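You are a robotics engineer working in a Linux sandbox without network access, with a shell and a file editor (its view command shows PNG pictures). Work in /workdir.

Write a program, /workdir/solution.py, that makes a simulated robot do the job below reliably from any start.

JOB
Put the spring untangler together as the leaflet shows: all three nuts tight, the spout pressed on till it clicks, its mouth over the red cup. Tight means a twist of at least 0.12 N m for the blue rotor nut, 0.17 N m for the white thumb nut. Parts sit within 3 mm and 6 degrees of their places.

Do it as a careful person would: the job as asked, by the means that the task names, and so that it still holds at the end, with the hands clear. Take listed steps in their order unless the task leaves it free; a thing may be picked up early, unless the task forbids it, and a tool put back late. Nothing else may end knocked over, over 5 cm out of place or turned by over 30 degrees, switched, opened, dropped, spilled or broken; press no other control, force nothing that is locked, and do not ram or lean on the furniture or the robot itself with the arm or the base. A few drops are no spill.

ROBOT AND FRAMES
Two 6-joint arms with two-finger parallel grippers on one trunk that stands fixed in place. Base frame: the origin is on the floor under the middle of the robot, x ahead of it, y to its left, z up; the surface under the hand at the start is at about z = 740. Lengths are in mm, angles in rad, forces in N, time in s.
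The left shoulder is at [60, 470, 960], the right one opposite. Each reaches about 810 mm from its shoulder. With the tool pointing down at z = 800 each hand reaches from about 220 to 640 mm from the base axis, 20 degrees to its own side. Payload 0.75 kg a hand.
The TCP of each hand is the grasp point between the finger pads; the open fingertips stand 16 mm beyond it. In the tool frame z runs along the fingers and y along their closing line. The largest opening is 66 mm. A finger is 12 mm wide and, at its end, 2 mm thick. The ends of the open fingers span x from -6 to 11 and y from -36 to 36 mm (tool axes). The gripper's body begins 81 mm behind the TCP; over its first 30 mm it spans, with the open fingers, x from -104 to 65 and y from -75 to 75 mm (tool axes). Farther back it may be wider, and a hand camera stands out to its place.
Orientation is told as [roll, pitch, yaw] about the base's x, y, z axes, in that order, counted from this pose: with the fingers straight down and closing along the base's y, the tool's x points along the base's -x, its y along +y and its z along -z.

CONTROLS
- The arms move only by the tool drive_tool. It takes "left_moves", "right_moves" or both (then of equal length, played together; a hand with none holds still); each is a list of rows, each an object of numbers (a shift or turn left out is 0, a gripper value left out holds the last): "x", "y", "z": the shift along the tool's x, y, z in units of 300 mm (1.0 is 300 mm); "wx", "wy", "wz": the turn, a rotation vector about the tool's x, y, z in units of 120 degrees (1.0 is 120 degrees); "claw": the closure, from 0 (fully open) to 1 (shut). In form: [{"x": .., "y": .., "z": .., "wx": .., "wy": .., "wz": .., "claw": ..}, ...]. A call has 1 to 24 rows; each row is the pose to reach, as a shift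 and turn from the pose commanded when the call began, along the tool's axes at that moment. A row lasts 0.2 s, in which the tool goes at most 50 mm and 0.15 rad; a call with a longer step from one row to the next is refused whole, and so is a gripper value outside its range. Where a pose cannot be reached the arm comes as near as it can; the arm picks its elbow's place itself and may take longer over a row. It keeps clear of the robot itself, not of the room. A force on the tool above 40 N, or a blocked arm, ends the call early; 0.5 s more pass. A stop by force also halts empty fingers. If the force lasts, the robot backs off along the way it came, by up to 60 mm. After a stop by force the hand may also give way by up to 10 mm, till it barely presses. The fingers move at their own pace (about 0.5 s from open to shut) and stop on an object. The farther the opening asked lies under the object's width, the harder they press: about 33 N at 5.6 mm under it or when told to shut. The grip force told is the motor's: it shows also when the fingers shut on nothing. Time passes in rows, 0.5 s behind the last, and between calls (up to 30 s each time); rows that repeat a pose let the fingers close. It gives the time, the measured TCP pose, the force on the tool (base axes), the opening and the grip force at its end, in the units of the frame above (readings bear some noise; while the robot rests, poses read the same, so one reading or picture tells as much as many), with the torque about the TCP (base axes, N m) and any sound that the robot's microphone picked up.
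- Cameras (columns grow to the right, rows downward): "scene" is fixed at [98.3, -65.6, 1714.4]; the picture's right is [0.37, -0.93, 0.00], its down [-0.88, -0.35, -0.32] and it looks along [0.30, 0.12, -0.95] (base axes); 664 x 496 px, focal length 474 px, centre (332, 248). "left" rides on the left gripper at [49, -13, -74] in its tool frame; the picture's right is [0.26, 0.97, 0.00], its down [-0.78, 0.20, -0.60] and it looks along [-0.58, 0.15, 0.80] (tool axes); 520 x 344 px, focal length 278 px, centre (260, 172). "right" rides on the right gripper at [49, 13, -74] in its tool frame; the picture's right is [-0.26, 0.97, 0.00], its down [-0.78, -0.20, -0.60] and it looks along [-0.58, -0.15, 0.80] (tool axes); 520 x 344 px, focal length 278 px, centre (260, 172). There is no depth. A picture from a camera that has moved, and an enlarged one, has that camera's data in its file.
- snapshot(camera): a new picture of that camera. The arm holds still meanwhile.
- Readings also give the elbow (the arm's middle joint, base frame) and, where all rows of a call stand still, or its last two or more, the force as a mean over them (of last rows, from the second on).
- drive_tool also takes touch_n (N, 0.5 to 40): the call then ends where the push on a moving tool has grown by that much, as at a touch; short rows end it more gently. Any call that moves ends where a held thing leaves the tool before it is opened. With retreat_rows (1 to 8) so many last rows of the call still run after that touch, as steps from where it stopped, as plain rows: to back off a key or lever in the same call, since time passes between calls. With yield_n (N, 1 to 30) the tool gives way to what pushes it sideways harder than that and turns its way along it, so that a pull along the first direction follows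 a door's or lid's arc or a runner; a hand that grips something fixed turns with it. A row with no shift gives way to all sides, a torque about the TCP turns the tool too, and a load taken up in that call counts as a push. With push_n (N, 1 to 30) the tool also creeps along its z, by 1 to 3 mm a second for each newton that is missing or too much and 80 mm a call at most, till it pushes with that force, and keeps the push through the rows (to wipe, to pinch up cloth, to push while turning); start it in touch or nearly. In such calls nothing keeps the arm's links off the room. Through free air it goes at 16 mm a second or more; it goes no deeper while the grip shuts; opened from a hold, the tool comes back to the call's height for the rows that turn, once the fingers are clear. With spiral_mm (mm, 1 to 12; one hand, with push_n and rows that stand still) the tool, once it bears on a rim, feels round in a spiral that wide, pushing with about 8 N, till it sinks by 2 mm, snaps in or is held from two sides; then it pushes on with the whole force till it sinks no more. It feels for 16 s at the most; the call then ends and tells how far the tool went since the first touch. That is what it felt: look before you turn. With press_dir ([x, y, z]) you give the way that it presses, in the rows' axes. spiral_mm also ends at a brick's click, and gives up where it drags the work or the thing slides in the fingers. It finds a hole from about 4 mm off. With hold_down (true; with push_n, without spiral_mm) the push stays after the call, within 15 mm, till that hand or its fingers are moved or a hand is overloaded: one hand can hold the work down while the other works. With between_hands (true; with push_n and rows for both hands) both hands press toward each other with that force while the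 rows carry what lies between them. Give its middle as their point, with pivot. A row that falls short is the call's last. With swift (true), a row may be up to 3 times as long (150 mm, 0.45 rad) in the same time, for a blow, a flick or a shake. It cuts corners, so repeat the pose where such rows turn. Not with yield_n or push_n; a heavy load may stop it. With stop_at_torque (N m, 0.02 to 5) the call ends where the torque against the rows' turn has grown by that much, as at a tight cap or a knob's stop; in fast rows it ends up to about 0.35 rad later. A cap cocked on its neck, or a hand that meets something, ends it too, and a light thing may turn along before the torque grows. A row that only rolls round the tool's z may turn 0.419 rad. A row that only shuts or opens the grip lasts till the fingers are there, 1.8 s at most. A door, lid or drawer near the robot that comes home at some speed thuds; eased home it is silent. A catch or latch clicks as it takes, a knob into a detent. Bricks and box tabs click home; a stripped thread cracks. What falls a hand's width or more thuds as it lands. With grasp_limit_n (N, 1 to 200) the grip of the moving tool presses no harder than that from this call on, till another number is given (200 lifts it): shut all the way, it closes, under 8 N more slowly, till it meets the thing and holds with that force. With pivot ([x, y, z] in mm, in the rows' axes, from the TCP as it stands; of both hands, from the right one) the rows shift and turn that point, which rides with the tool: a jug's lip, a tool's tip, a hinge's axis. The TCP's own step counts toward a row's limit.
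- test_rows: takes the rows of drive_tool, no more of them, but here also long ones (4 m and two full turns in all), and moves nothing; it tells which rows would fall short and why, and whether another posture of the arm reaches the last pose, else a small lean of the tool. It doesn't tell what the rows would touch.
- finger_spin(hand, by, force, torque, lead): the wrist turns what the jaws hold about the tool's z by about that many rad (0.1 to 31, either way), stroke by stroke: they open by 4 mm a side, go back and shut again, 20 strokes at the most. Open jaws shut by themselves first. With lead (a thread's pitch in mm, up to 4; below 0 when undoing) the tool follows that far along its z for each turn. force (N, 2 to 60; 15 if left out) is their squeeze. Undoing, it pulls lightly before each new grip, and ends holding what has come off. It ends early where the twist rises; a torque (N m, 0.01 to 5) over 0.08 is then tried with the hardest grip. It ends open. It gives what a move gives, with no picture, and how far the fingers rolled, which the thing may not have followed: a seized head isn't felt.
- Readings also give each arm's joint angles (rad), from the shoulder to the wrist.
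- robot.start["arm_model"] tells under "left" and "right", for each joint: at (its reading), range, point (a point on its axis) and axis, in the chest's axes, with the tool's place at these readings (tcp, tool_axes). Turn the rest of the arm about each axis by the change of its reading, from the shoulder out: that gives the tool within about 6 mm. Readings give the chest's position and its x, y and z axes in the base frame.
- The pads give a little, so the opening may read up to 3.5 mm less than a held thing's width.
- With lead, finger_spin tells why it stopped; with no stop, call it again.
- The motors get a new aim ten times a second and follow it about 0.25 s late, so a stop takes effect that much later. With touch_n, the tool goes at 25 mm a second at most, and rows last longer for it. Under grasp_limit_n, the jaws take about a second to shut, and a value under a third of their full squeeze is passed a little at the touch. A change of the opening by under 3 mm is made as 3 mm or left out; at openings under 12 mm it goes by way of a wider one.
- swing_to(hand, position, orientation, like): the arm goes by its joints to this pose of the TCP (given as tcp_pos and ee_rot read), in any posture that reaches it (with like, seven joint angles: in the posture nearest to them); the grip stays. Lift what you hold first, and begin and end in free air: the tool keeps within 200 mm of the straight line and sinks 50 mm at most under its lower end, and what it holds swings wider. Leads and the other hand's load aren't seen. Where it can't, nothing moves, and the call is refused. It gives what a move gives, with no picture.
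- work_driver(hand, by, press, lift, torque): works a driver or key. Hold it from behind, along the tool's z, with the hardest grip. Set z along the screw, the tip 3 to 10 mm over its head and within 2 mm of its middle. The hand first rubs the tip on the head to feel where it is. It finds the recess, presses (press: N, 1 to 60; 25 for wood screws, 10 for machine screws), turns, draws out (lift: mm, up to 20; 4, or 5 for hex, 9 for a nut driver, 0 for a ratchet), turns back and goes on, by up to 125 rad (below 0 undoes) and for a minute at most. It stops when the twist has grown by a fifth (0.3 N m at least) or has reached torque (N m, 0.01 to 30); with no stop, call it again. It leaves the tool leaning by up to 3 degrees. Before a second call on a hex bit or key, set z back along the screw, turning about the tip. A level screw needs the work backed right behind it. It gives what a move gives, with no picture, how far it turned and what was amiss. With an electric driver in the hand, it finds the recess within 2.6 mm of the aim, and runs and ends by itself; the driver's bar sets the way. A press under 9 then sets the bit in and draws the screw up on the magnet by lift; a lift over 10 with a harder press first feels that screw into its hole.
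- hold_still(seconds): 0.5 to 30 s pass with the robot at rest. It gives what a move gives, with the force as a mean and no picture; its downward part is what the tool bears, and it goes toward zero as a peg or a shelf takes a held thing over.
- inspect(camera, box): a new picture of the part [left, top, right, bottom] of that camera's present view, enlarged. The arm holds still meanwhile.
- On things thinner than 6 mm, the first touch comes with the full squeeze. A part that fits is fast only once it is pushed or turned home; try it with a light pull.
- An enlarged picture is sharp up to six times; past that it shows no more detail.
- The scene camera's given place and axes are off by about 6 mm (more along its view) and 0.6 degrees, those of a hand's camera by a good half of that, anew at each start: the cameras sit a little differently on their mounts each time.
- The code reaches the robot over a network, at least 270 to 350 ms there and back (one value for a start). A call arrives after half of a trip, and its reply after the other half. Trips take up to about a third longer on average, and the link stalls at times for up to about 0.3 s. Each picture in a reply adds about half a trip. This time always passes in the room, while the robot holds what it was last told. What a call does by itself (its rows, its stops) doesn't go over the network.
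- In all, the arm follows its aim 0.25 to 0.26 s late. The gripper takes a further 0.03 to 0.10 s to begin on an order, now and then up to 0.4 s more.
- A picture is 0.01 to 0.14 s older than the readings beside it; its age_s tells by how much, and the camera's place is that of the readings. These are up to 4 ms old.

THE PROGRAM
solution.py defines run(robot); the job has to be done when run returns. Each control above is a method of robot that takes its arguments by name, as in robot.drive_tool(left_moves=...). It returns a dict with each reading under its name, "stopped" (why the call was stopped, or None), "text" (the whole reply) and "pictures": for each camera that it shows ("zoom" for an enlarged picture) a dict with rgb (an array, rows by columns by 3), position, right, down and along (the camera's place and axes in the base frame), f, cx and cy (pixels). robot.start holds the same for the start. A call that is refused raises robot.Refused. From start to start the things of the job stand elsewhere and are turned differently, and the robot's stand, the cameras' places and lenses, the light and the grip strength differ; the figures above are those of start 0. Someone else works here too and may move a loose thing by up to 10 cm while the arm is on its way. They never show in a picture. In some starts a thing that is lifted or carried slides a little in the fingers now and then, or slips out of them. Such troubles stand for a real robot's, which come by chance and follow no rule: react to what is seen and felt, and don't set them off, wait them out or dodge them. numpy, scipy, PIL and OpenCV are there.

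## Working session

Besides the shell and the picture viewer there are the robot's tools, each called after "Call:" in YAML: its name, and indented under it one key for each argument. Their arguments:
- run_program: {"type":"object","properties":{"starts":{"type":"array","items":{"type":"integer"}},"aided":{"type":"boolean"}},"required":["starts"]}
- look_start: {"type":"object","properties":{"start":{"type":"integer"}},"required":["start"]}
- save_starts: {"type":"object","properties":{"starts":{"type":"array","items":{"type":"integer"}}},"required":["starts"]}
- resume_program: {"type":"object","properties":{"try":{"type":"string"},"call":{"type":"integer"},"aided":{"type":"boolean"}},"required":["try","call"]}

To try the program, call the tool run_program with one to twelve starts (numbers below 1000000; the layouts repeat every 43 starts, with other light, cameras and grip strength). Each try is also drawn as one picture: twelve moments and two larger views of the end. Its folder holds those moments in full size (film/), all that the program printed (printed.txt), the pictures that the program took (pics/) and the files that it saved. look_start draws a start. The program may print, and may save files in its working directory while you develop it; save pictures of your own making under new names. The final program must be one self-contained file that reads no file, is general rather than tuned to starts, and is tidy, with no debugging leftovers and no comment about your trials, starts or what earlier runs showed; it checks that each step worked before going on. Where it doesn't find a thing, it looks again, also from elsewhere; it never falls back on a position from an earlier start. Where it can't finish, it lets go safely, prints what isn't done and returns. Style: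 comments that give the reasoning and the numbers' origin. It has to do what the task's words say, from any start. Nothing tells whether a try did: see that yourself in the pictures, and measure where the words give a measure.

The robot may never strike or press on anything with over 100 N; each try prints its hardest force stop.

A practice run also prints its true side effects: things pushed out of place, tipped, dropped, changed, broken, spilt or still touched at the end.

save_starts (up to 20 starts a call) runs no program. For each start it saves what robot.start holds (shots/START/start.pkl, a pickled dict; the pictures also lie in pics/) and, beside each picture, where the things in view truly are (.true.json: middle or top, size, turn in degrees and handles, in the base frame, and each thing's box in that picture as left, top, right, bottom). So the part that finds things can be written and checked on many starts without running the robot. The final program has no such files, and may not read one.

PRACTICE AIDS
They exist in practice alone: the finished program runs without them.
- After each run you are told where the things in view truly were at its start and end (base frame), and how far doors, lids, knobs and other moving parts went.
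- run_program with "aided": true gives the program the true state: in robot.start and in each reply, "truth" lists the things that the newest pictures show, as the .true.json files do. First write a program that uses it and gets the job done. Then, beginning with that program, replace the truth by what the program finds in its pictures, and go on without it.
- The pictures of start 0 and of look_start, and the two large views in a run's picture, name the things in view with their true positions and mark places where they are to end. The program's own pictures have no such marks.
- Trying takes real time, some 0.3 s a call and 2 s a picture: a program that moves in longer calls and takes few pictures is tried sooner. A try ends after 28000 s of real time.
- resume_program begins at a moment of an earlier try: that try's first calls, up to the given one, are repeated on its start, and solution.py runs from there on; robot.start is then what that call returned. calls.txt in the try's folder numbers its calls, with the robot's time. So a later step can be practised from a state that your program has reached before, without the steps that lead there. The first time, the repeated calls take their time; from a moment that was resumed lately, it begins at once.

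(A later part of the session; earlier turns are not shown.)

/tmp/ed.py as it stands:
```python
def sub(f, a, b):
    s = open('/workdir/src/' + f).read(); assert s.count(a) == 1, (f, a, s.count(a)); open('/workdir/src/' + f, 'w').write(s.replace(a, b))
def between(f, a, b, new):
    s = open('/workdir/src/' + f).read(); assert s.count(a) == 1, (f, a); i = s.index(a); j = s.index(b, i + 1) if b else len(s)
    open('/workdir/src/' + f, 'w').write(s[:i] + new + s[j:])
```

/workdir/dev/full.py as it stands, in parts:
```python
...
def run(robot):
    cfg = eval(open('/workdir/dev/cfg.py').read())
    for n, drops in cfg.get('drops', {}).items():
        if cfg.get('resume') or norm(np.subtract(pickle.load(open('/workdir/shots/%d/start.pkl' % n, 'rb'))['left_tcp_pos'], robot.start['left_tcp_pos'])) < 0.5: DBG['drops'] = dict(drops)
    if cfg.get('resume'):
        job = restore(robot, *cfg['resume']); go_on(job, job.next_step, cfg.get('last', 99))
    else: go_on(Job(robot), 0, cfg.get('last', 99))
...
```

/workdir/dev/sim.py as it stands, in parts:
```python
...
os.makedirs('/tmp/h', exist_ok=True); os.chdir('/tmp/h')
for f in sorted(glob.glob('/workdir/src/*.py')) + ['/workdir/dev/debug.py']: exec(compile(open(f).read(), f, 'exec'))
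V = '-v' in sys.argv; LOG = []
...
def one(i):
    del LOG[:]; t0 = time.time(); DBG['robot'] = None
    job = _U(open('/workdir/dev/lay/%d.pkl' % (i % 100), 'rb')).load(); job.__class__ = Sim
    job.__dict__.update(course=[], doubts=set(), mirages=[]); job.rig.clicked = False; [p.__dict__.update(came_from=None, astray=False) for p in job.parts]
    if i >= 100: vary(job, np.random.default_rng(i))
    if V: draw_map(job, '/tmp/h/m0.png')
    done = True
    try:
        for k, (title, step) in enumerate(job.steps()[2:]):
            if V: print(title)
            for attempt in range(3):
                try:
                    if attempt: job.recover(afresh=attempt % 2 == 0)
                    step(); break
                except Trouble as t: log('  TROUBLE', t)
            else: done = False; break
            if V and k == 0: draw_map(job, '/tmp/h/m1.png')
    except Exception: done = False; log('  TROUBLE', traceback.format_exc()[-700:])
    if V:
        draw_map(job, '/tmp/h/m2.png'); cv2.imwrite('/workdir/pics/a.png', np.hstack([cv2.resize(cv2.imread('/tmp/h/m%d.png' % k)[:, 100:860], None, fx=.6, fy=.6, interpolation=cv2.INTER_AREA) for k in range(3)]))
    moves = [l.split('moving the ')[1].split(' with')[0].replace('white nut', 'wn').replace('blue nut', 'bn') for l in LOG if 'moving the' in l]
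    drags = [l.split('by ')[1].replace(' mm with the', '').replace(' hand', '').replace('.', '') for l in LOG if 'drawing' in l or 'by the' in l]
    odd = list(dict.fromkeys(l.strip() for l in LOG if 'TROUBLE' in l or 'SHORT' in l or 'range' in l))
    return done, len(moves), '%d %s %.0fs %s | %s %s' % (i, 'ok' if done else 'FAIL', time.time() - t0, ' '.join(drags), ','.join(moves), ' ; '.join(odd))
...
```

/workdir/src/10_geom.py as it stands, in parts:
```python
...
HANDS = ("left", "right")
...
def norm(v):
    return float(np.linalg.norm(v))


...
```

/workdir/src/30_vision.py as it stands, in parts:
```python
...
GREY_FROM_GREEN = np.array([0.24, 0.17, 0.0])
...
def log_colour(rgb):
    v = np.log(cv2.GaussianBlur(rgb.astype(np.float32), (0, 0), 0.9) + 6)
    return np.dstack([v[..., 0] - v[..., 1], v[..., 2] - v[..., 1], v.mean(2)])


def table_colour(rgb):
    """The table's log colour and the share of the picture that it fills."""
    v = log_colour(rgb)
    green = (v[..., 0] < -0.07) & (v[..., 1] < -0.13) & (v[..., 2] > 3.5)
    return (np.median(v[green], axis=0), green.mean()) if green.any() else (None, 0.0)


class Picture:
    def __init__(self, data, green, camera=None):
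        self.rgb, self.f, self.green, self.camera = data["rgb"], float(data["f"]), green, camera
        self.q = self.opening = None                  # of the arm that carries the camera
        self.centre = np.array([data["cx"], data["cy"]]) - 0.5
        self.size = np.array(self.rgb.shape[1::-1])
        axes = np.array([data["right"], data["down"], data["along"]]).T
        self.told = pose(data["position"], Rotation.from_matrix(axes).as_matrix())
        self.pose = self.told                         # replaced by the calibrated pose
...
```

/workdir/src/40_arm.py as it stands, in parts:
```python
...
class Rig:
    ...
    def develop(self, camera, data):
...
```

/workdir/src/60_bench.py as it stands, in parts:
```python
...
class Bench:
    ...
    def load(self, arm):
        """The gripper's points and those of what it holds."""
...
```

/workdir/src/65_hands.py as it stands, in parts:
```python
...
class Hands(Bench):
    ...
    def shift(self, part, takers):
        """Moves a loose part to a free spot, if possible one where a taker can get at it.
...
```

```bash
cd /workdir && cat src/40_arm.py | sed -n 175,305p; ls shots
```

```text
        while self.tool()[2, 3] > goal and stalls < 3:
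            before, aim = self.tool()[2, 3], aim + [0, 2.5 / lever, 0, 0, 0, 0]
            if self.play([(self.aim + aim) / 2, aim])["stopped"]:
                return False
            stalls = stalls + 1 if before - self.tool()[2, 3] < 0.9 else 0
        return stalls < 3

    def pushing(self, force, going=None):
        """The aim at which the tool pushes with this force while the joints are `going` that way,
        or while something holds it where it is."""
        torque = force @ jacobian(self.hand, self.q)[:3] / 1000
        going = torque if going is None else going / 0.02
        return self.q - sag(self.q) + torque / STIFFNESS + STICKING * np.clip(going, -1, 1)

    def ease_to(self, aim, step=0.012, **options):
        count = int(abs(aim - self.aim).max() / step) + 1
        return self.play(list(np.linspace(self.aim, aim, count + 1)[1:]), **options)

    def open_to(self, opening, **options):
        return self.play([self.aim] * 2, claw=np.clip(1 - opening / WIDEST, 0, 1), **options)

    def roll_to(self, angle, opening=None, step=0.4, **options):
        """Turns the last joint alone, by `step` a row, after the fingers have had their time."""
        aims = list(np.linspace(self.aim, np.r_[self.aim[:5], angle],
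                                int(abs(angle - self.aim[5]) / step) + 2)[1:])
        if opening is None:
            return self.play(aims, **options)
        return self.play([self.aim] * 3 + aims, claw=1 - opening / WIDEST, **options)


class Rig:
    """The robot with its cameras, and their calibration."""

    def __init__(self, robot):
        self.robot = robot
        self.arms = {hand: Arm(self, hand) for hand in HANDS}
        self.scene_error, self.clicked = np.zeros(6), False
        # Until it has seen the table, a camera is taken to have no cast.
        self.greens = {camera: np.array([-0.24, -0.17, 4.5]) for camera in ("scene", *HANDS)}
        self.lenses = {}
        for camera, data in robot.start["pictures"].items():
            self.lenses[camera] = self.develop(camera, data)

    def call(self, name, **arguments):
        try:
            reply = getattr(self.robot, name)(**arguments)
        except self.robot.Refused as refusal:
            raise Trouble(f"{name} was refused: {refusal}") from None
        for arm in self.arms.values():
            arm.note(reply)
        heard = reply["text"].partition("heard:")[2].partition("\n")[0]
        self.clicked |= "click" in heard or "snap" in heard
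        return reply

    def develop(self, camera, data):
        # Each picture has its own exposure, so the table in it is the better measure of its light.
        green, share = table_colour(data["rgb"])
        if share > 0.1:
            self.greens[camera] = green
        green = self.greens[camera]
        picture = Picture(data, green, camera)
        if camera in self.arms:
            arm = self.arms[camera]
            picture.q, picture.opening = arm.joints_in(picture), round(arm.opening, 1)
            told = picture.told @ inv(camera_mount(camera))
            arm.biases.append(np.r_[told[:3, 3] - arm.read[:3, 3],
                                    turn_of(told[:3, :3] @ arm.read[:3, :3].T)])
        self.place(picture)
        return picture

    def place(self, picture):
        """Gives a picture its camera's calibrated pose."""
        if picture.camera in self.arms:
            arm = self.arms[picture.camera]
            picture.pose = arm.tool(picture.q) @ arm.mount()
            picture.blinds = [(fingers_shape(picture.opening), inv(arm.mount()))]
        else:
            picture.pose = picture.told @ nudge(self.scene_error)

    def snapshot(self, camera):
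        return self.develop(camera, self.call("snapshot", camera=camera)["pictures"][camera])

    def camera_pose(self, camera):
        arm = self.arms.get(camera)
        return arm.tool() @ arm.mount() if arm else self.lenses[camera].told @ nudge(self.scene_error)

    def close_up(self, camera, points, margin):
        """An enlarged picture of these points and `margin` mm round them; None if out of view."""
        lens = self.lenses[camera]
        seen = apply(inv(self.camera_pose(camera)), np.reshape(points, (-1, 3)))
        uv = lens.pixels(seen[seen[:, 2] > 20])
        if not lens.inside(uv).any():
            return None
        room = margin * lens.f / np.median(seen[:, 2].clip(20))
        low, high = np.maximum(uv.min(0) - room, 0), np.minimum(uv.max(0) + room, lens.size)
        half = lens.size / 2 * np.clip(((high - low) / lens.size).max(), 1 / 6, 1)
        if half[0] > 0.45 * lens.size[0]:
            return self.snapshot(camera)
        middle = np.clip((low + high) / 2, half, lens.size - half)
        box = [int(v) for v in (*(middle - half), *(middle + half))]
        return self.develop(camera, self.call("inspect", camera=camera, box=box)["pictures"]["zoom"])

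    def calibrate(self, base_views, finger_views, base):
        """Fits the errors of both arms and of the scene camera, and the base's pose, to views of
        the base and of the fingers. A view is (picture, pose in its camera's frame, information).
        """
        size = np.r_[ERROR_SIZE, ERROR_SIZE, [5, 5, 8], [0.6 * DEG] * 3,
                     [30, 30, 0.5], np.array([0.15, 0.15, 10]) * DEG]
        # No view counts as better than the arm's own model is: 0.2 mm and 0.08 degrees.
        roots = [np.linalg.cholesky(np.linalg.inv(np.linalg.inv(information + 1e-6 * np.eye(6))
                                                  + spread(0.2, 0.08))).T
                 for *_, information in base_views + finger_views]

        def misses(x):
            errors = x * size
            self.arms["left"].errors, self.arms["right"].errors = errors[:18], errors[18:36]
            self.scene_error, B = errors[36:42], base @ nudge(errors[42:])
            for picture, *_ in base_views:
                self.place(picture)
            gaps = [gap(picture.pose @ seen, B) for picture, seen, _ in base_views]
            gaps += [gap(self.arms[picture.camera].mount() @ seen, np.eye(4))
                     for picture, seen, _ in finger_views]
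            gaps = np.array([root @ g for root, g in zip(roots, gaps)])
            return gaps, np.linalg.norm(gaps, axis=1, keepdims=True)

        x, trust = np.zeros(48), 1.0
        for _ in range(3):                            # a view that disagrees loses its say
            x = least_squares(lambda x: np.r_[(misses(x)[0] * trust).ravel(), x], x, method="lm",
                              ftol=1e-3).x
            trust = 1 / np.hypot(1, misses(x)[1] / 5)
        return base @ nudge((x * size)[42:]), misses(x)[1].ravel()
0
1
10
11
12
13
14
15
16
17
18
19
2
3
4
5
6
7
8
9
```

Call:
save_starts:
  starts: [20,21,22,23,24,25,26,27,28,29,30,31,43,44,45,46,47,48,49,50]

```text
shots/20: start.pkl, pics/000_scene.true.json, pics/000_right.true.json, pics/000_left.true.json
shots/21: start.pkl, pics/000_scene.true.json, pics/000_right.true.json, pics/000_left.true.json
shots/22: start.pkl, pics/000_scene.true.json, pics/000_right.true.json, pics/000_left.true.json
shots/23: start.pkl, pics/000_scene.true.json, pics/000_right.true.json, pics/000_left.true.json
shots/24: start.pkl, pics/000_scene.true.json, pics/000_right.true.json, pics/000_left.true.json
shots/25: start.pkl, pics/000_scene.true.json, pics/000_right.true.json, pics/000_left.true.json
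shots/26: start.pkl, pics/000_scene.true.json, pics/000_right.true.json, pics/000_left.true.json
shots/27: start.pkl, pics/000_scene.true.json, pics/000_right.true.json, pics/000_left.true.json
shots/28: start.pkl, pics/000_scene.true.json, pics/000_right.true.json, pics/000_left.true.json
shots/29: start.pkl, pics/000_scene.true.json, pics/000_right.true.json, pics/000_left.true.json
shots/30: start.pkl, pics/000_scene.true.json, pics/000_right.true.json, pics/000_left.true.json
shots/31: start.pkl, pics/000_scene.true.json, pics/000_right.true.json, pics/000_left.true.json
shots/43: start.pkl, pics/000_scene.true.json, pics/000_right.true.json, pics/000_left.true.json
shots/44: start.pkl, pics/000_scene.true.json, pics/000_right.true.json, pics/000_left.true.json
shots/45: start.pkl, pics/000_scene.true.json, pics/000_right.true.json, pics/000_left.true.json
shots/46: start.pkl, pics/000_scene.true.json, pics/000_right.true.json, pics/000_left.true.json
shots/47: start.pkl, pics/000_scene.true.json, pics/000_right.true.json, pics/000_left.true.json
shots/48: start.pkl, pics/000_scene.true.json, pics/000_right.true.json, pics/000_left.true.json
shots/49: start.pkl, pics/000_scene.true.json, pics/000_right.true.json, pics/000_left.true.json
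shots/50: start.pkl, pics/000_scene.true.json, pics/000_right.true.json, pics/000_left.true.json
```

Call:
save_starts:
  starts: [51,52,53,54,55,56,57,58,59,60,61,62,63,64,65,66,67,68,69,70]

```text
shots/51: start.pkl, pics/000_scene.true.json, pics/000_right.true.json, pics/000_left.true.json
shots/52: start.pkl, pics/000_scene.true.json, pics/000_right.true.json, pics/000_left.true.json
shots/53: start.pkl, pics/000_scene.true.json, pics/000_right.true.json, pics/000_left.true.json
shots/54: start.pkl, pics/000_scene.true.json, pics/000_right.true.json, pics/000_left.true.json
shots/55: start.pkl, pics/000_scene.true.json, pics/000_right.true.json, pics/000_left.true.json
shots/56: start.pkl, pics/000_scene.true.json, pics/000_right.true.json, pics/000_left.true.json
shots/57: start.pkl, pics/000_scene.true.json, pics/000_right.true.json, pics/000_left.true.json
shots/58: start.pkl, pics/000_scene.true.json, pics/000_right.true.json, pics/000_left.true.json
shots/59: start.pkl, pics/000_scene.true.json, pics/000_right.true.json, pics/000_left.true.json
shots/60: start.pkl, pics/000_scene.true.json, pics/000_right.true.json, pics/000_left.true.json
shots/61: start.pkl, pics/000_scene.true.json, pics/000_right.true.json, pics/000_left.true.json
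shots/62: start.pkl, pics/000_scene.true.json, pics/000_right.true.json, pics/000_left.true.json
shots/63: start.pkl, pics/000_scene.true.json, pics/000_right.true.json, pics/000_left.true.json
shots/64: start.pkl, pics/000_scene.true.json, pics/000_right.true.json, pics/000_left.true.json
shots/65: start.pkl, pics/000_scene.true.json, pics/000_right.true.json, pics/000_left.true.json
shots/66: start.pkl, pics/000_scene.true.json, pics/000_right.true.json, pics/000_left.true.json
shots/67: start.pkl, pics/000_scene.true.json, pics/000_right.true.json, pics/000_left.true.json
shots/68: start.pkl, pics/000_scene.true.json, pics/000_right.true.json, pics/000_left.true.json
shots/69: start.pkl, pics/000_scene.true.json, pics/000_right.true.json, pics/000_left.true.json
shots/70: start.pkl, pics/000_scene.true.json, pics/000_right.true.json, pics/000_left.true.json
```

Call:
save_starts:
  starts: [71,72,73,74,86,87,88,89,90,91,92,93,94,95,96,97,98,99,100,101]

```text
shots/71: start.pkl, pics/000_scene.true.json, pics/000_right.true.json, pics/000_left.true.json
shots/72: start.pkl, pics/000_scene.true.json, pics/000_right.true.json, pics/000_left.true.json
shots/73: start.pkl, pics/000_scene.true.json, pics/000_right.true.json, pics/000_left.true.json
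shots/74: start.pkl, pics/000_scene.true.json, pics/000_right.true.json, pics/000_left.true.json
shots/86: start.pkl, pics/000_scene.true.json, pics/000_right.true.json, pics/000_left.true.json
shots/87: start.pkl, pics/000_scene.true.json, pics/000_right.true.json, pics/000_left.true.json
shots/88: start.pkl, pics/000_scene.true.json, pics/000_right.true.json, pics/000_left.true.json
shots/89: start.pkl, pics/000_scene.true.json, pics/000_right.true.json, pics/000_left.true.json
shots/90: start.pkl, pics/000_scene.true.json, pics/000_right.true.json, pics/000_left.true.json
shots/91: start.pkl, pics/000_scene.true.json, pics/000_right.true.json, pics/000_left.true.json
shots/92: start.pkl, pics/000_scene.true.json, pics/000_right.true.json, pics/000_left.true.json
shots/93: start.pkl, pics/000_scene.true.json, pics/000_right.true.json, pics/000_left.true.json
shots/94: start.pkl, pics/000_scene.true.json, pics/000_right.true.json, pics/000_left.true.json
shots/95: start.pkl, pics/000_scene.true.json, pics/000_right.true.json, pics/000_left.true.json
shots/96: start.pkl, pics/000_scene.true.json, pics/000_right.true.json, pics/000_left.true.json
shots/97: start.pkl, pics/000_scene.true.json, pics/000_right.true.json, pics/000_left.true.json
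shots/98: start.pkl, pics/000_scene.true.json, pics/000_right.true.json, pics/000_left.true.json
shots/99: start.pkl, pics/000_scene.true.json, pics/000_right.true.json, pics/000_left.true.json
shots/100: start.pkl, pics/000_scene.true.json, pics/000_right.true.json, pics/000_left.true.json
shots/101: start.pkl, pics/000_scene.true.json, pics/000_right.true.json, pics/000_left.true.json
```

Call:
save_starts:
  starts: [102,103,104,105,106,107,108,109,110,111,112,113,114,115,116,117,129,130,131,132]

```text
shots/102: start.pkl, pics/000_scene.true.json, pics/000_right.true.json, pics/000_left.true.json
shots/103: start.pkl, pics/000_scene.true.json, pics/000_right.true.json, pics/000_left.true.json
shots/104: start.pkl, pics/000_scene.true.json, pics/000_right.true.json, pics/000_left.true.json
shots/105: start.pkl, pics/000_scene.true.json, pics/000_right.true.json, pics/000_left.true.json
shots/106: start.pkl, pics/000_scene.true.json, pics/000_right.true.json, pics/000_left.true.json
shots/107: start.pkl, pics/000_scene.true.json, pics/000_right.true.json, pics/000_left.true.json
shots/108: start.pkl, pics/000_scene.true.json, pics/000_right.true.json, pics/000_left.true.json
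shots/109: start.pkl, pics/000_scene.true.json, pics/000_right.true.json, pics/000_left.true.json
shots/110: start.pkl, pics/000_scene.true.json, pics/000_right.true.json, pics/000_left.true.json
shots/111: start.pkl, pics/000_scene.true.json, pics/000_right.true.json, pics/000_left.true.json
shots/112: start.pkl, pics/000_scene.true.json, pics/000_right.true.json, pics/000_left.true.json
shots/113: start.pkl, pics/000_scene.true.json, pics/000_right.true.json, pics/000_left.true.json
shots/114: start.pkl, pics/000_scene.true.json, pics/000_right.true.json, pics/000_left.true.json
shots/115: start.pkl, pics/000_scene.true.json, pics/000_right.true.json, pics/000_left.true.json
shots/116: start.pkl, pics/000_scene.true.json, pics/000_right.true.json, pics/000_left.true.json
shots/117: start.pkl, pics/000_scene.true.json, pics/000_right.true.json, pics/000_left.true.json
shots/129: start.pkl, pics/000_scene.true.json, pics/000_right.true.json, pics/000_left.true.json
shots/130: start.pkl, pics/000_scene.true.json, pics/000_right.true.json, pics/000_left.true.json
shots/131: start.pkl, pics/000_scene.true.json, pics/000_right.true.json, pics/000_left.true.json
shots/132: start.pkl, pics/000_scene.true.json, pics/000_right.true.json, pics/000_left.true.json
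```

```bash
cd /workdir && export OMP_NUM_THREADS=1 OPENBLAS_NUM_THREADS=1 && cat > dev/casts.py <<'E'
import pickle, os, numpy as np, cv2, sys
sys.path.insert(0,'/workdir')
src=''.join(open('/workdir/src/'+f).read() for f in sorted(os.listdir('/workdir/src')) if f.endswith('.py'))
exec(src)
ids=sorted(int(d) for d in os.listdir('shots'))
ims=[]
for n in ids:
    s=pickle.load(open('shots/%d/start.pkl'%n,'rb'))
    ims.append(cv2.putText(cv2.resize(s['pictures']['scene']['rgb'],(160,120),interpolation=cv2.INTER_AREA),str(n),(2,14),0,.5,(255,255,0),1))
while len(ims)%10: ims.append(ims[0]*0)
cv2.imwrite('pics/a.png',np.vstack([np.hstack(ims[i:i+10]) for i in range(0,len(ims),10)])[...,::-1])
E
python dev/casts.py
```

```text
(no output)
```

View /workdir/pics/a.png

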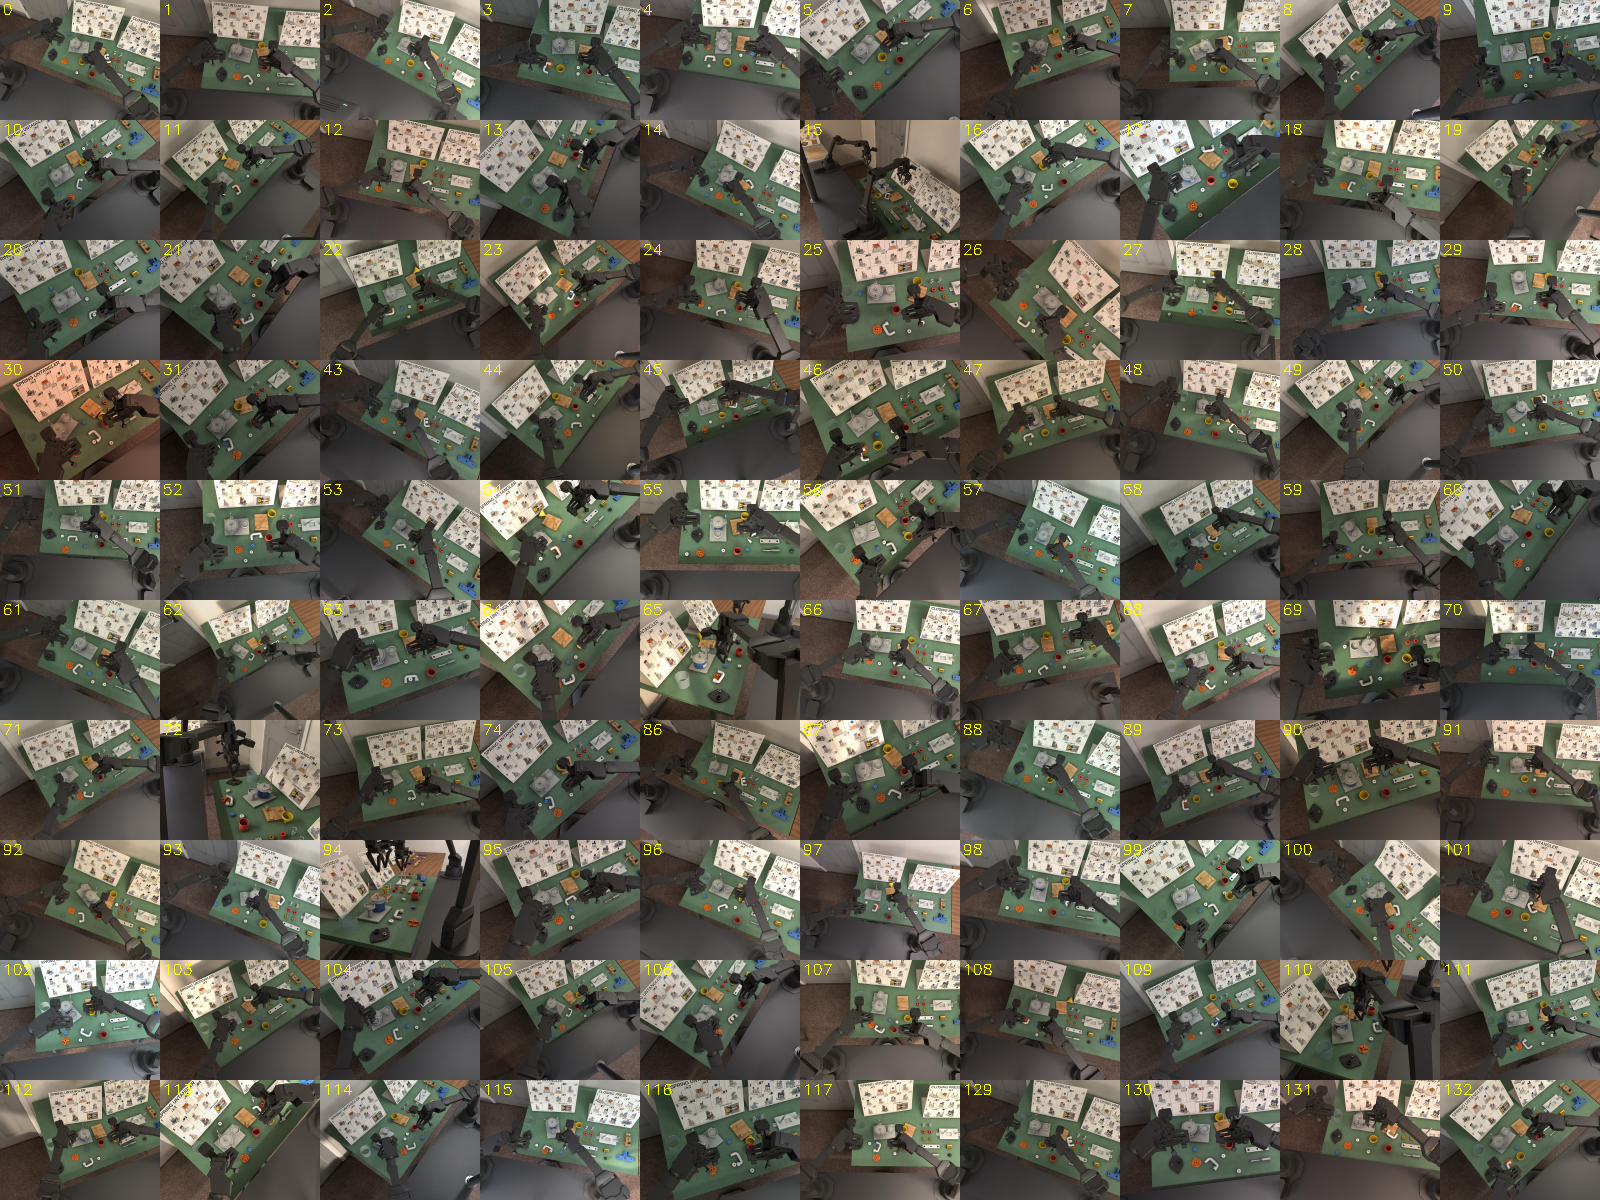

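```bash
cd /workdir && export OMP_NUM_THREADS=1 OPENBLAS_NUM_THREADS=1 && cat > dev/casts.py <<'E'
import pickle, os, numpy as np, cv2, sys
src=''.join(open('/workdir/src/'+f).read() for f in sorted(os.listdir('/workdir/src')) if f.endswith('.py'))
exec(src)
np.set_printoptions(suppress=True,precision=2,linewidth=200)
ids=sorted(int(d) for d in os.listdir('shots'))
def pair(rgb):
    v=log_colour(rgb); v=v[v[...,2]>3.5]
    H,a,b=np.histogram2d(v[:,0],v[:,1],100,[(-1,1)]*2)
    H=ndimage.gaussian_filter(H,1.5)
    S=H*ndimage.shift(ndimage.gaussian_filter(H,1.5),-GREY_FROM_GREEN[:2]/0.02,order=1)
    i,j=np.unravel_index(S.argmax(),S.shape)
    return np.array([a[i]+.01,b[j]+.01])
rows=[]
for n in ids:
    s=pickle.load(open('shots/%d/start.pkl'%n,'rb'))
    for c in ('scene','left','right'):
        rgb=s['pictures'][c]['rgb']; g,share=table_colour(rgb); v=log_colour(rgb)
        hi=(v[...,2]>np.quantile(v[...,2],.9))&(rgb.max(2)<245)
        w=np.median(v[hi],0) if hi.any() else np.zeros(3)
        p=pair(rgb)
        rows.append((n,c,g,share,w,p))
        if norm(p-g[:2])>0.05 or share<0.1: print(n,c,g,'%.2f'%share,w,p)
G=np.array([r[2] for r in rows]);W=np.array([r[4] for r in rows]);P=np.array([r[5] for r in rows])
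for nm,X in (('G',G),('W',W),('P',P),('W-G',W-G)): print(nm,np.quantile(X,[0,.02,.16,.5,.84,.98,1],axis=0).T)
E
python dev/casts.py
```

```text
Traceback (most recent call last):
  File "/workdir/dev/casts.py", line 22, in <module>
    if norm(p-g[:2])>0.05 or share<0.1: print(n,c,g,'%.2f'%share,w,p)
              ~^^^^
TypeError: 'NoneType' object is not subscriptable
```

```bash
cd /workdir && export OMP_NUM_THREADS=1 OPENBLAS_NUM_THREADS=1 && sed -i 's/        p=pair(rgb)/        p=pair(rgb); g=np.zeros(3) if g is None else g/' dev/casts.py && python dev/casts.py
```

```text
30 scene [0. 0. 0.] 0.00 [ 0.3  -0.21  5.22] [ 0.07 -0.39]
53 right [-0.25 -0.2   4.13] 0.01 [-0.14  0.06  5.13] [-0.41 -0.09]
G [[-0.4  -0.27 -0.23 -0.19 -0.16 -0.12  0.  ]
 [-0.33 -0.31 -0.27 -0.24 -0.2  -0.17  0.  ]
 [ 0.    4.18  4.38  4.52  4.67  4.78  4.98]]
W [[-0.14 -0.01  0.02  0.05  0.09  0.13  0.3 ]
 [-0.21 -0.15 -0.11 -0.08 -0.05 -0.01  0.06]
 [ 5.01  5.1   5.23  5.33  5.41  5.46  5.54]]
P [[-0.41 -0.27 -0.23 -0.19 -0.17 -0.11  0.07]
 [-0.39 -0.31 -0.27 -0.23 -0.19 -0.17 -0.09]]
W-G [[ 0.11  0.22  0.24  0.25  0.26  0.28  0.3 ]
 [-0.21  0.13  0.14  0.16  0.17  0.2   0.26]
 [ 0.37  0.52  0.71  0.8   0.9   1.05  5.22]]
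```

```bash
cd /workdir && export OMP_NUM_THREADS=1 OPENBLAS_NUM_THREADS=1 && cat > dev/casts2.py <<'E'
import pickle, os, numpy as np, cv2, sys, glob
exec(open('dev/casts.py').read().split('rows=[]')[0])
for d in sorted(glob.glob('runs/032_start*')):
    out=[]
    for c in ('scene','left','right'):
        fs=sorted(glob.glob(d+'/pics/*_%s.png'%c)); fs=fs[::max(1,len(fs)//25)]
        P=np.array([pair(cv2.imread(f)[...,::-1]) for f in fs]); m=np.median(P,0)
        out.append('%s n%d %s max %.2f'%(c[0],len(P),m,np.abs(P-m).max()))
    print(d[-2:],' | '.join(out))
gr=[]
for n in ids:
    s=pickle.load(open('shots/%d/start.pkl'%n,'rb'))
    for c in ('scene','left','right'):
        p=Picture(s['pictures'][c],np.zeros(3),c); g=cv2.cvtColor(p.rgb,cv2.COLOR_RGB2GRAY).astype(np.float32)
        a=cv2.GaussianBlur(g,(0,0),1); b=cv2.GaussianBlur(g,(0,0),3)
        sharp=np.quantile(abs(cv2.Sobel(a,-1,1,0)),.995)/np.quantile(abs(cv2.Sobel(b,-1,1,0)),.995)
        gr.append((n,c,p.grain,sharp,g.mean(),(p.rgb.min(2)>250).mean(),p.f))
for k,nm in ((2,'grain'),(3,'sharp'),(4,'mean'),(5,'burnt')):
    gr.sort(key=lambda r:r[k]); print(nm,[(r[0],r[1][0],round(float(r[k]),3)) for r in gr[:4]+gr[150:151]+gr[-5:]])
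E
python dev/casts2.py
```

```text
20 s n3 [-0.21 -0.19] max 0.02 | l n33 [-0.15 -0.25] max 0.02 | r n12 [-0.25 -0.19] max 0.00
21 s n3 [-0.19 -0.21] max 0.00 | l n15 [-0.21 -0.23] max 0.02 | r n9 [-0.17 -0.23] max 0.02
22 s n3 [-0.23 -0.27] max 0.00 | l n14 [-0.23 -0.25] max 0.00 | r n41 [-0.23 -0.25] max 0.02
23 s n3 [-0.13 -0.27] max 0.02 | l n35 [-0.15 -0.27] max 0.02 | r n15 [-0.17 -0.29] max 0.02
24 s n3 [-0.15 -0.25] max 0.00 | l n27 [-0.17 -0.25] max 0.02 | r n14 [-0.16 -0.27] max 0.02
25 s n3 [-0.13 -0.23] max 0.00 | l n38 [-0.23 -0.17] max 0.02 | r n14 [-0.21 -0.21] max 0.02
26 s n3 [-0.11 -0.29] max 0.00 | l n40 [-0.21 -0.23] max 0.02 | r n10 [-0.21 -0.21] max 0.02
27 s n3 [-0.19 -0.29] max 0.00 | l n32 [-0.2  -0.29] max 0.03 | r n13 [-0.19 -0.31] max 0.02
28 s n3 [-0.23 -0.15] max 0.00 | l n30 [-0.25 -0.19] max 0.02 | r n16 [-0.25 -0.17] max 0.02
29 s n3 [-0.17 -0.21] max 0.00 | l n15 [-0.19 -0.23] max 0.02 | r n36 [-0.21 -0.23] max 0.02
30 s n1 [ 0.07 -0.39] max 0.00 | l n1 [-0.15 -0.27] max 0.00 | r n1 [-0.15 -0.27] max 0.00
31 s n3 [-0.19 -0.23] max 0.00 | l n35 [-0.19 -0.23] max 0.02 | r n14 [-0.19 -0.25] max 0.02
grain [(9, 'l', 0.039), (57, 'l', 0.04), (60, 's', 0.041), (89, 'l', 0.042), (109, 's', 0.059), (93, 'r', 0.093), (53, 'r', 0.093), (110, 'r', 0.094), (94, 's', 0.095), (47, 'r', 0.098)]
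sharp [(101, 'l', 1.567), (94, 'l', 1.609), (9, 'l', 1.712), (112, 'l', 1.742), (108, 'r', 2.279), (74, 's', 2.935), (30, 's', 2.939), (21, 's', 2.956), (20, 's', 3.019), (113, 's', 3.02)]
mean [(108, 'l', 65.921), (51, 'r', 67.907), (25, 'r', 71.918), (95, 'l', 72.497), (74, 'r', 90.157), (5, 'l', 121.251), (68, 's', 121.585), (115, 'r', 123.326), (113, 'r', 124.595), (102, 's', 125.553)]
burnt [(108, 'l', 0.0), (51, 'r', 0.0), (25, 'r', 0.0), (95, 'l', 0.0), (59, 'r', 0.0), (111, 'l', 0.039), (115, 'r', 0.052), (2, 'r', 0.067), (5, 'l', 0.072), (102, 's', 0.116)]
```

```bash
cd /workdir && python - <<'E'
import pickle,cv2,numpy as np,os
L=[(101,'left'),(94,'left'),(9,'left'),(112,'left'),(108,'left'),(51,'right'),(53,'right'),(5,'left'),(102,'scene'),(30,'scene'),(47,'right'),(115,'right')]
ims=[cv2.putText(cv2.resize(pickle.load(open('shots/%d/start.pkl'%n,'rb'))['pictures'][c]['rgb'],(400,265),interpolation=cv2.INTER_AREA),'%d %s'%(n,c),(2,14),0,.5,(255,255,0),1) for n,c in L]
cv2.imwrite('pics/a.png',np.vstack([np.hstack(ims[i:i+4]) for i in range(0,12,4)])[...,::-1])
ids=sorted(int(d) for d in os.listdir('shots'));ims=[]
for n in ids:
    s=pickle.load(open('shots/%d/start.pkl'%n,'rb'))
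    for c in ('left','right'): ims.append(cv2.putText(cv2.resize(s['pictures'][c]['rgb'],(114,76),interpolation=cv2.INTER_AREA),str(n),(2,10),0,.35,(255,255,0),1))
while len(ims)%14: ims.append(ims[0]*0)
cv2.imwrite('pics/b.png',np.vstack([np.hstack(ims[i:i+14]) for i in range(0,len(ims),14)])[...,::-1])
E
```

```text
(no output)
```

View /workdir/pics/a.png

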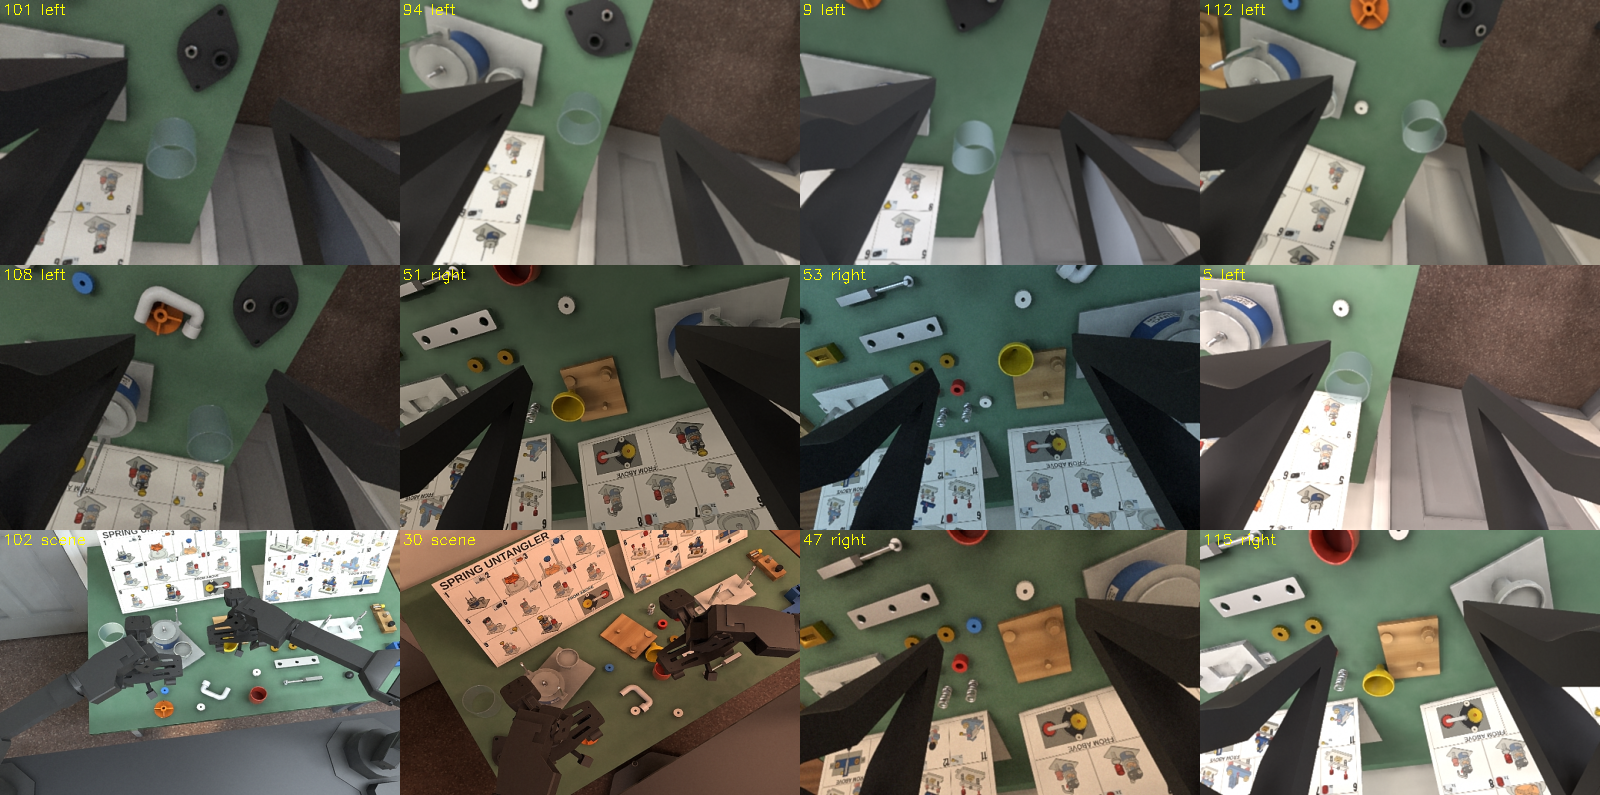

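View /workdir/pics/b.png

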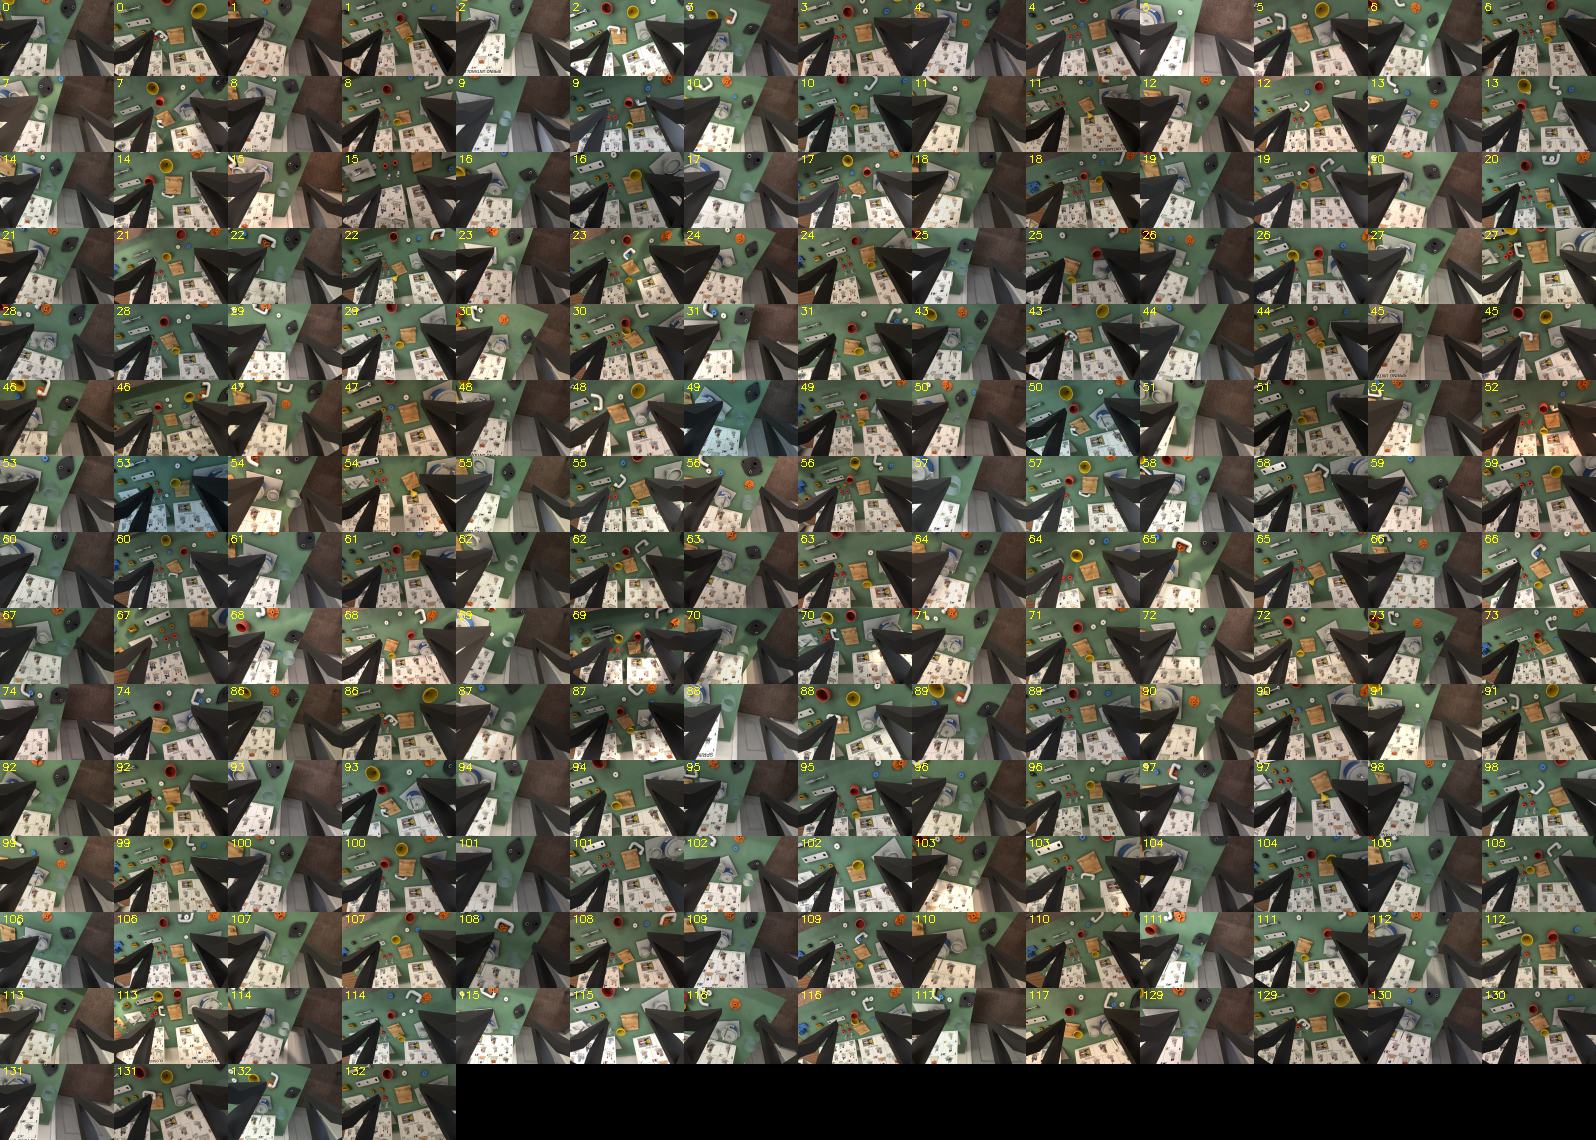

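```bash
cd /workdir && python - <<'E'
import sys; sys.path.insert(0,'dev')
from ed import *
between('30_vision.py','def table_colour(rgb):','class Picture:','''def green_in(rgb):
    """The table's log colour in a wide view, whatever the camera's cast: the colour that is common
    there while the grey that goes with it, of leaflets and robot, is common too."""
    v, step = log_colour(rgb).reshape(-1, 3), 0.02
    counts = np.histogram2d(*v[v[:, 2] > 3.5, :2].T, 100, [(-1, 1)] * 2)[0]
    counts = ndimage.gaussian_filter(counts, 1.5)
    both = counts * ndimage.shift(counts, -GREY_FROM_GREEN[:2] / step, order=1)
    hue = (np.array(np.unravel_index(both.argmax(), both.shape)) + 0.5) * step - 1
    return np.r_[hue, 4.5]


def table_colour(rgb, usual):
    """The table's log colour in this picture and the share of the picture that it fills."""
    v = log_colour(rgb)
    green = (v[..., :2] < usual[:2] + 0.11).all(-1) & (v[..., 2] > 3.5)
    return (np.median(v[green], axis=0), green.mean()) if green.any() else (usual, 0.0)


''')
sub('40_arm.py','''        # Until it has seen the table, a camera is taken to have no cast.
        self.greens = {camera: np.array([-0.24, -0.17, 4.5]) for camera in ("scene", *HANDS)}
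        self.lenses = {}
        for camera, data in robot.start["pictures"].items():
            self.lenses[camera] = self.develop(camera, data)
''','''        pictures = robot.start["pictures"]
        self.usual_greens = {camera: green_in(data["rgb"]) for camera, data in pictures.items()}
        self.greens = dict(self.usual_greens)
        self.lenses = {camera: self.develop(camera, data) for camera, data in pictures.items()}
''')
sub('40_arm.py','green, share = table_colour(data["rgb"])','green, share = table_colour(data["rgb"], self.usual_greens[camera])')
E
cat dev/ed.py; grep -n "def green_in" -B3 -A22 src/30_vision.py; grep -n "table_colour" dev/*.py | head; cat runs/032_start21/log.txt | cut -c1-200
```

```text
def sub(f, a, b):
    s = open('/workdir/src/' + f).read(); assert s.count(a) == 1, (f, a, s.count(a)); open('/workdir/src/' + f, 'w').write(s.replace(a, b))
def between(f, a, b, new):
    s = open('/workdir/src/' + f).read(); assert s.count(a) == 1, (f, a); i = s.index(a); j = s.index(b, i + 1) if b else len(s)
    open('/workdir/src/' + f, 'w').write(s[:i] + new + s[j:])
20-    return np.dstack([v[..., 0] - v[..., 1], v[..., 2] - v[..., 1], v.mean(2)])
21-
22-
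23:def green_in(rgb):
24-    """The table's log colour in a wide view, whatever the camera's cast: the colour that is common
25-    there while the grey that goes with it, of leaflets and robot, is common too."""
26-    v, step = log_colour(rgb).reshape(-1, 3), 0.02
27-    counts = np.histogram2d(*v[v[:, 2] > 3.5, :2].T, 100, [(-1, 1)] * 2)[0]
28-    counts = ndimage.gaussian_filter(counts, 1.5)
29-    both = counts * ndimage.shift(counts, -GREY_FROM_GREEN[:2] / step, order=1)
30-    hue = (np.array(np.unravel_index(both.argmax(), both.shape)) + 0.5) * step - 1
31-    return np.r_[hue, 4.5]
32-
33-
34-def table_colour(rgb, usual):
35-    """The table's log colour in this picture and the share of the picture that it fills."""
36-    v = log_colour(rgb)
37-    green = (v[..., :2] < usual[:2] + 0.11).all(-1) & (v[..., 2] > 3.5)
38-    return (np.median(v[green], axis=0), green.mean()) if green.any() else (usual, 0.0)
39-
40-
41-class Picture:
42-    def __init__(self, data, green, camera=None):
43-        self.rgb, self.f, self.green, self.camera = data["rgb"], float(data["f"]), green, camera
44-        self.q = self.opening = None                  # of the arm that carries the camera
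45-        self.centre = np.array([data["cx"], data["cy"]]) - 0.5
dev/cal1.py:10:        cam=k['camera']; full=L[i-1][2]['pictures'][cam]; g,_=table_colour(full['rgb'])
dev/cal3.py:18:        g,_=table_colour(r['full']['rgb']); p=Picture(z,g); p.blinds=[(fingers_shape(st[h+'_opening']),inv(camera_mount(h)))]
dev/casts.py:17:        rgb=s['pictures'][c]['rgb']; g,share=table_colour(rgb); v=log_colour(rgb)
dev/fing1.py:7:        h=r['cam']; g,_=table_colour(r['full']['rgb']); p=Picture(r['full'],g); V.append(dict(S=S,h=h,p=p,o=r['st'][h+'_opening']))
[0 t0] STEP 0 calibrate the cameras on the base
[86 t140] calibrated on 1 + 16 + 16 views, which miss by 0.9 to 2.6 standard deviations
[87 t140] STEP 1 find the parts
[163 t225] STEP 2 draw the base into reach
[163 t225]   moving the white nut with the left hand
[169 t244]   there is no room for the fingers at the white nut
[199 t266]   moving the white nut with the left hand
[207 t288]   the white nut isn't where it was
[236 t300]   moving the white nut with the left hand
[242 t326]   there is no room for the fingers at the white nut
[272 t347]   moving the white nut with the left hand
[277 t365]   there is no room for the fingers at the white nut
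[291 t381]   moving the white nut with the left hand
[308 t411]   the fingers didn't close on the white nut as they should
[338 t432]   moving the white nut with the left hand
[344 t452]   there is no room for the fingers at the white nut
[345 t458] END at step 2 of 14
```

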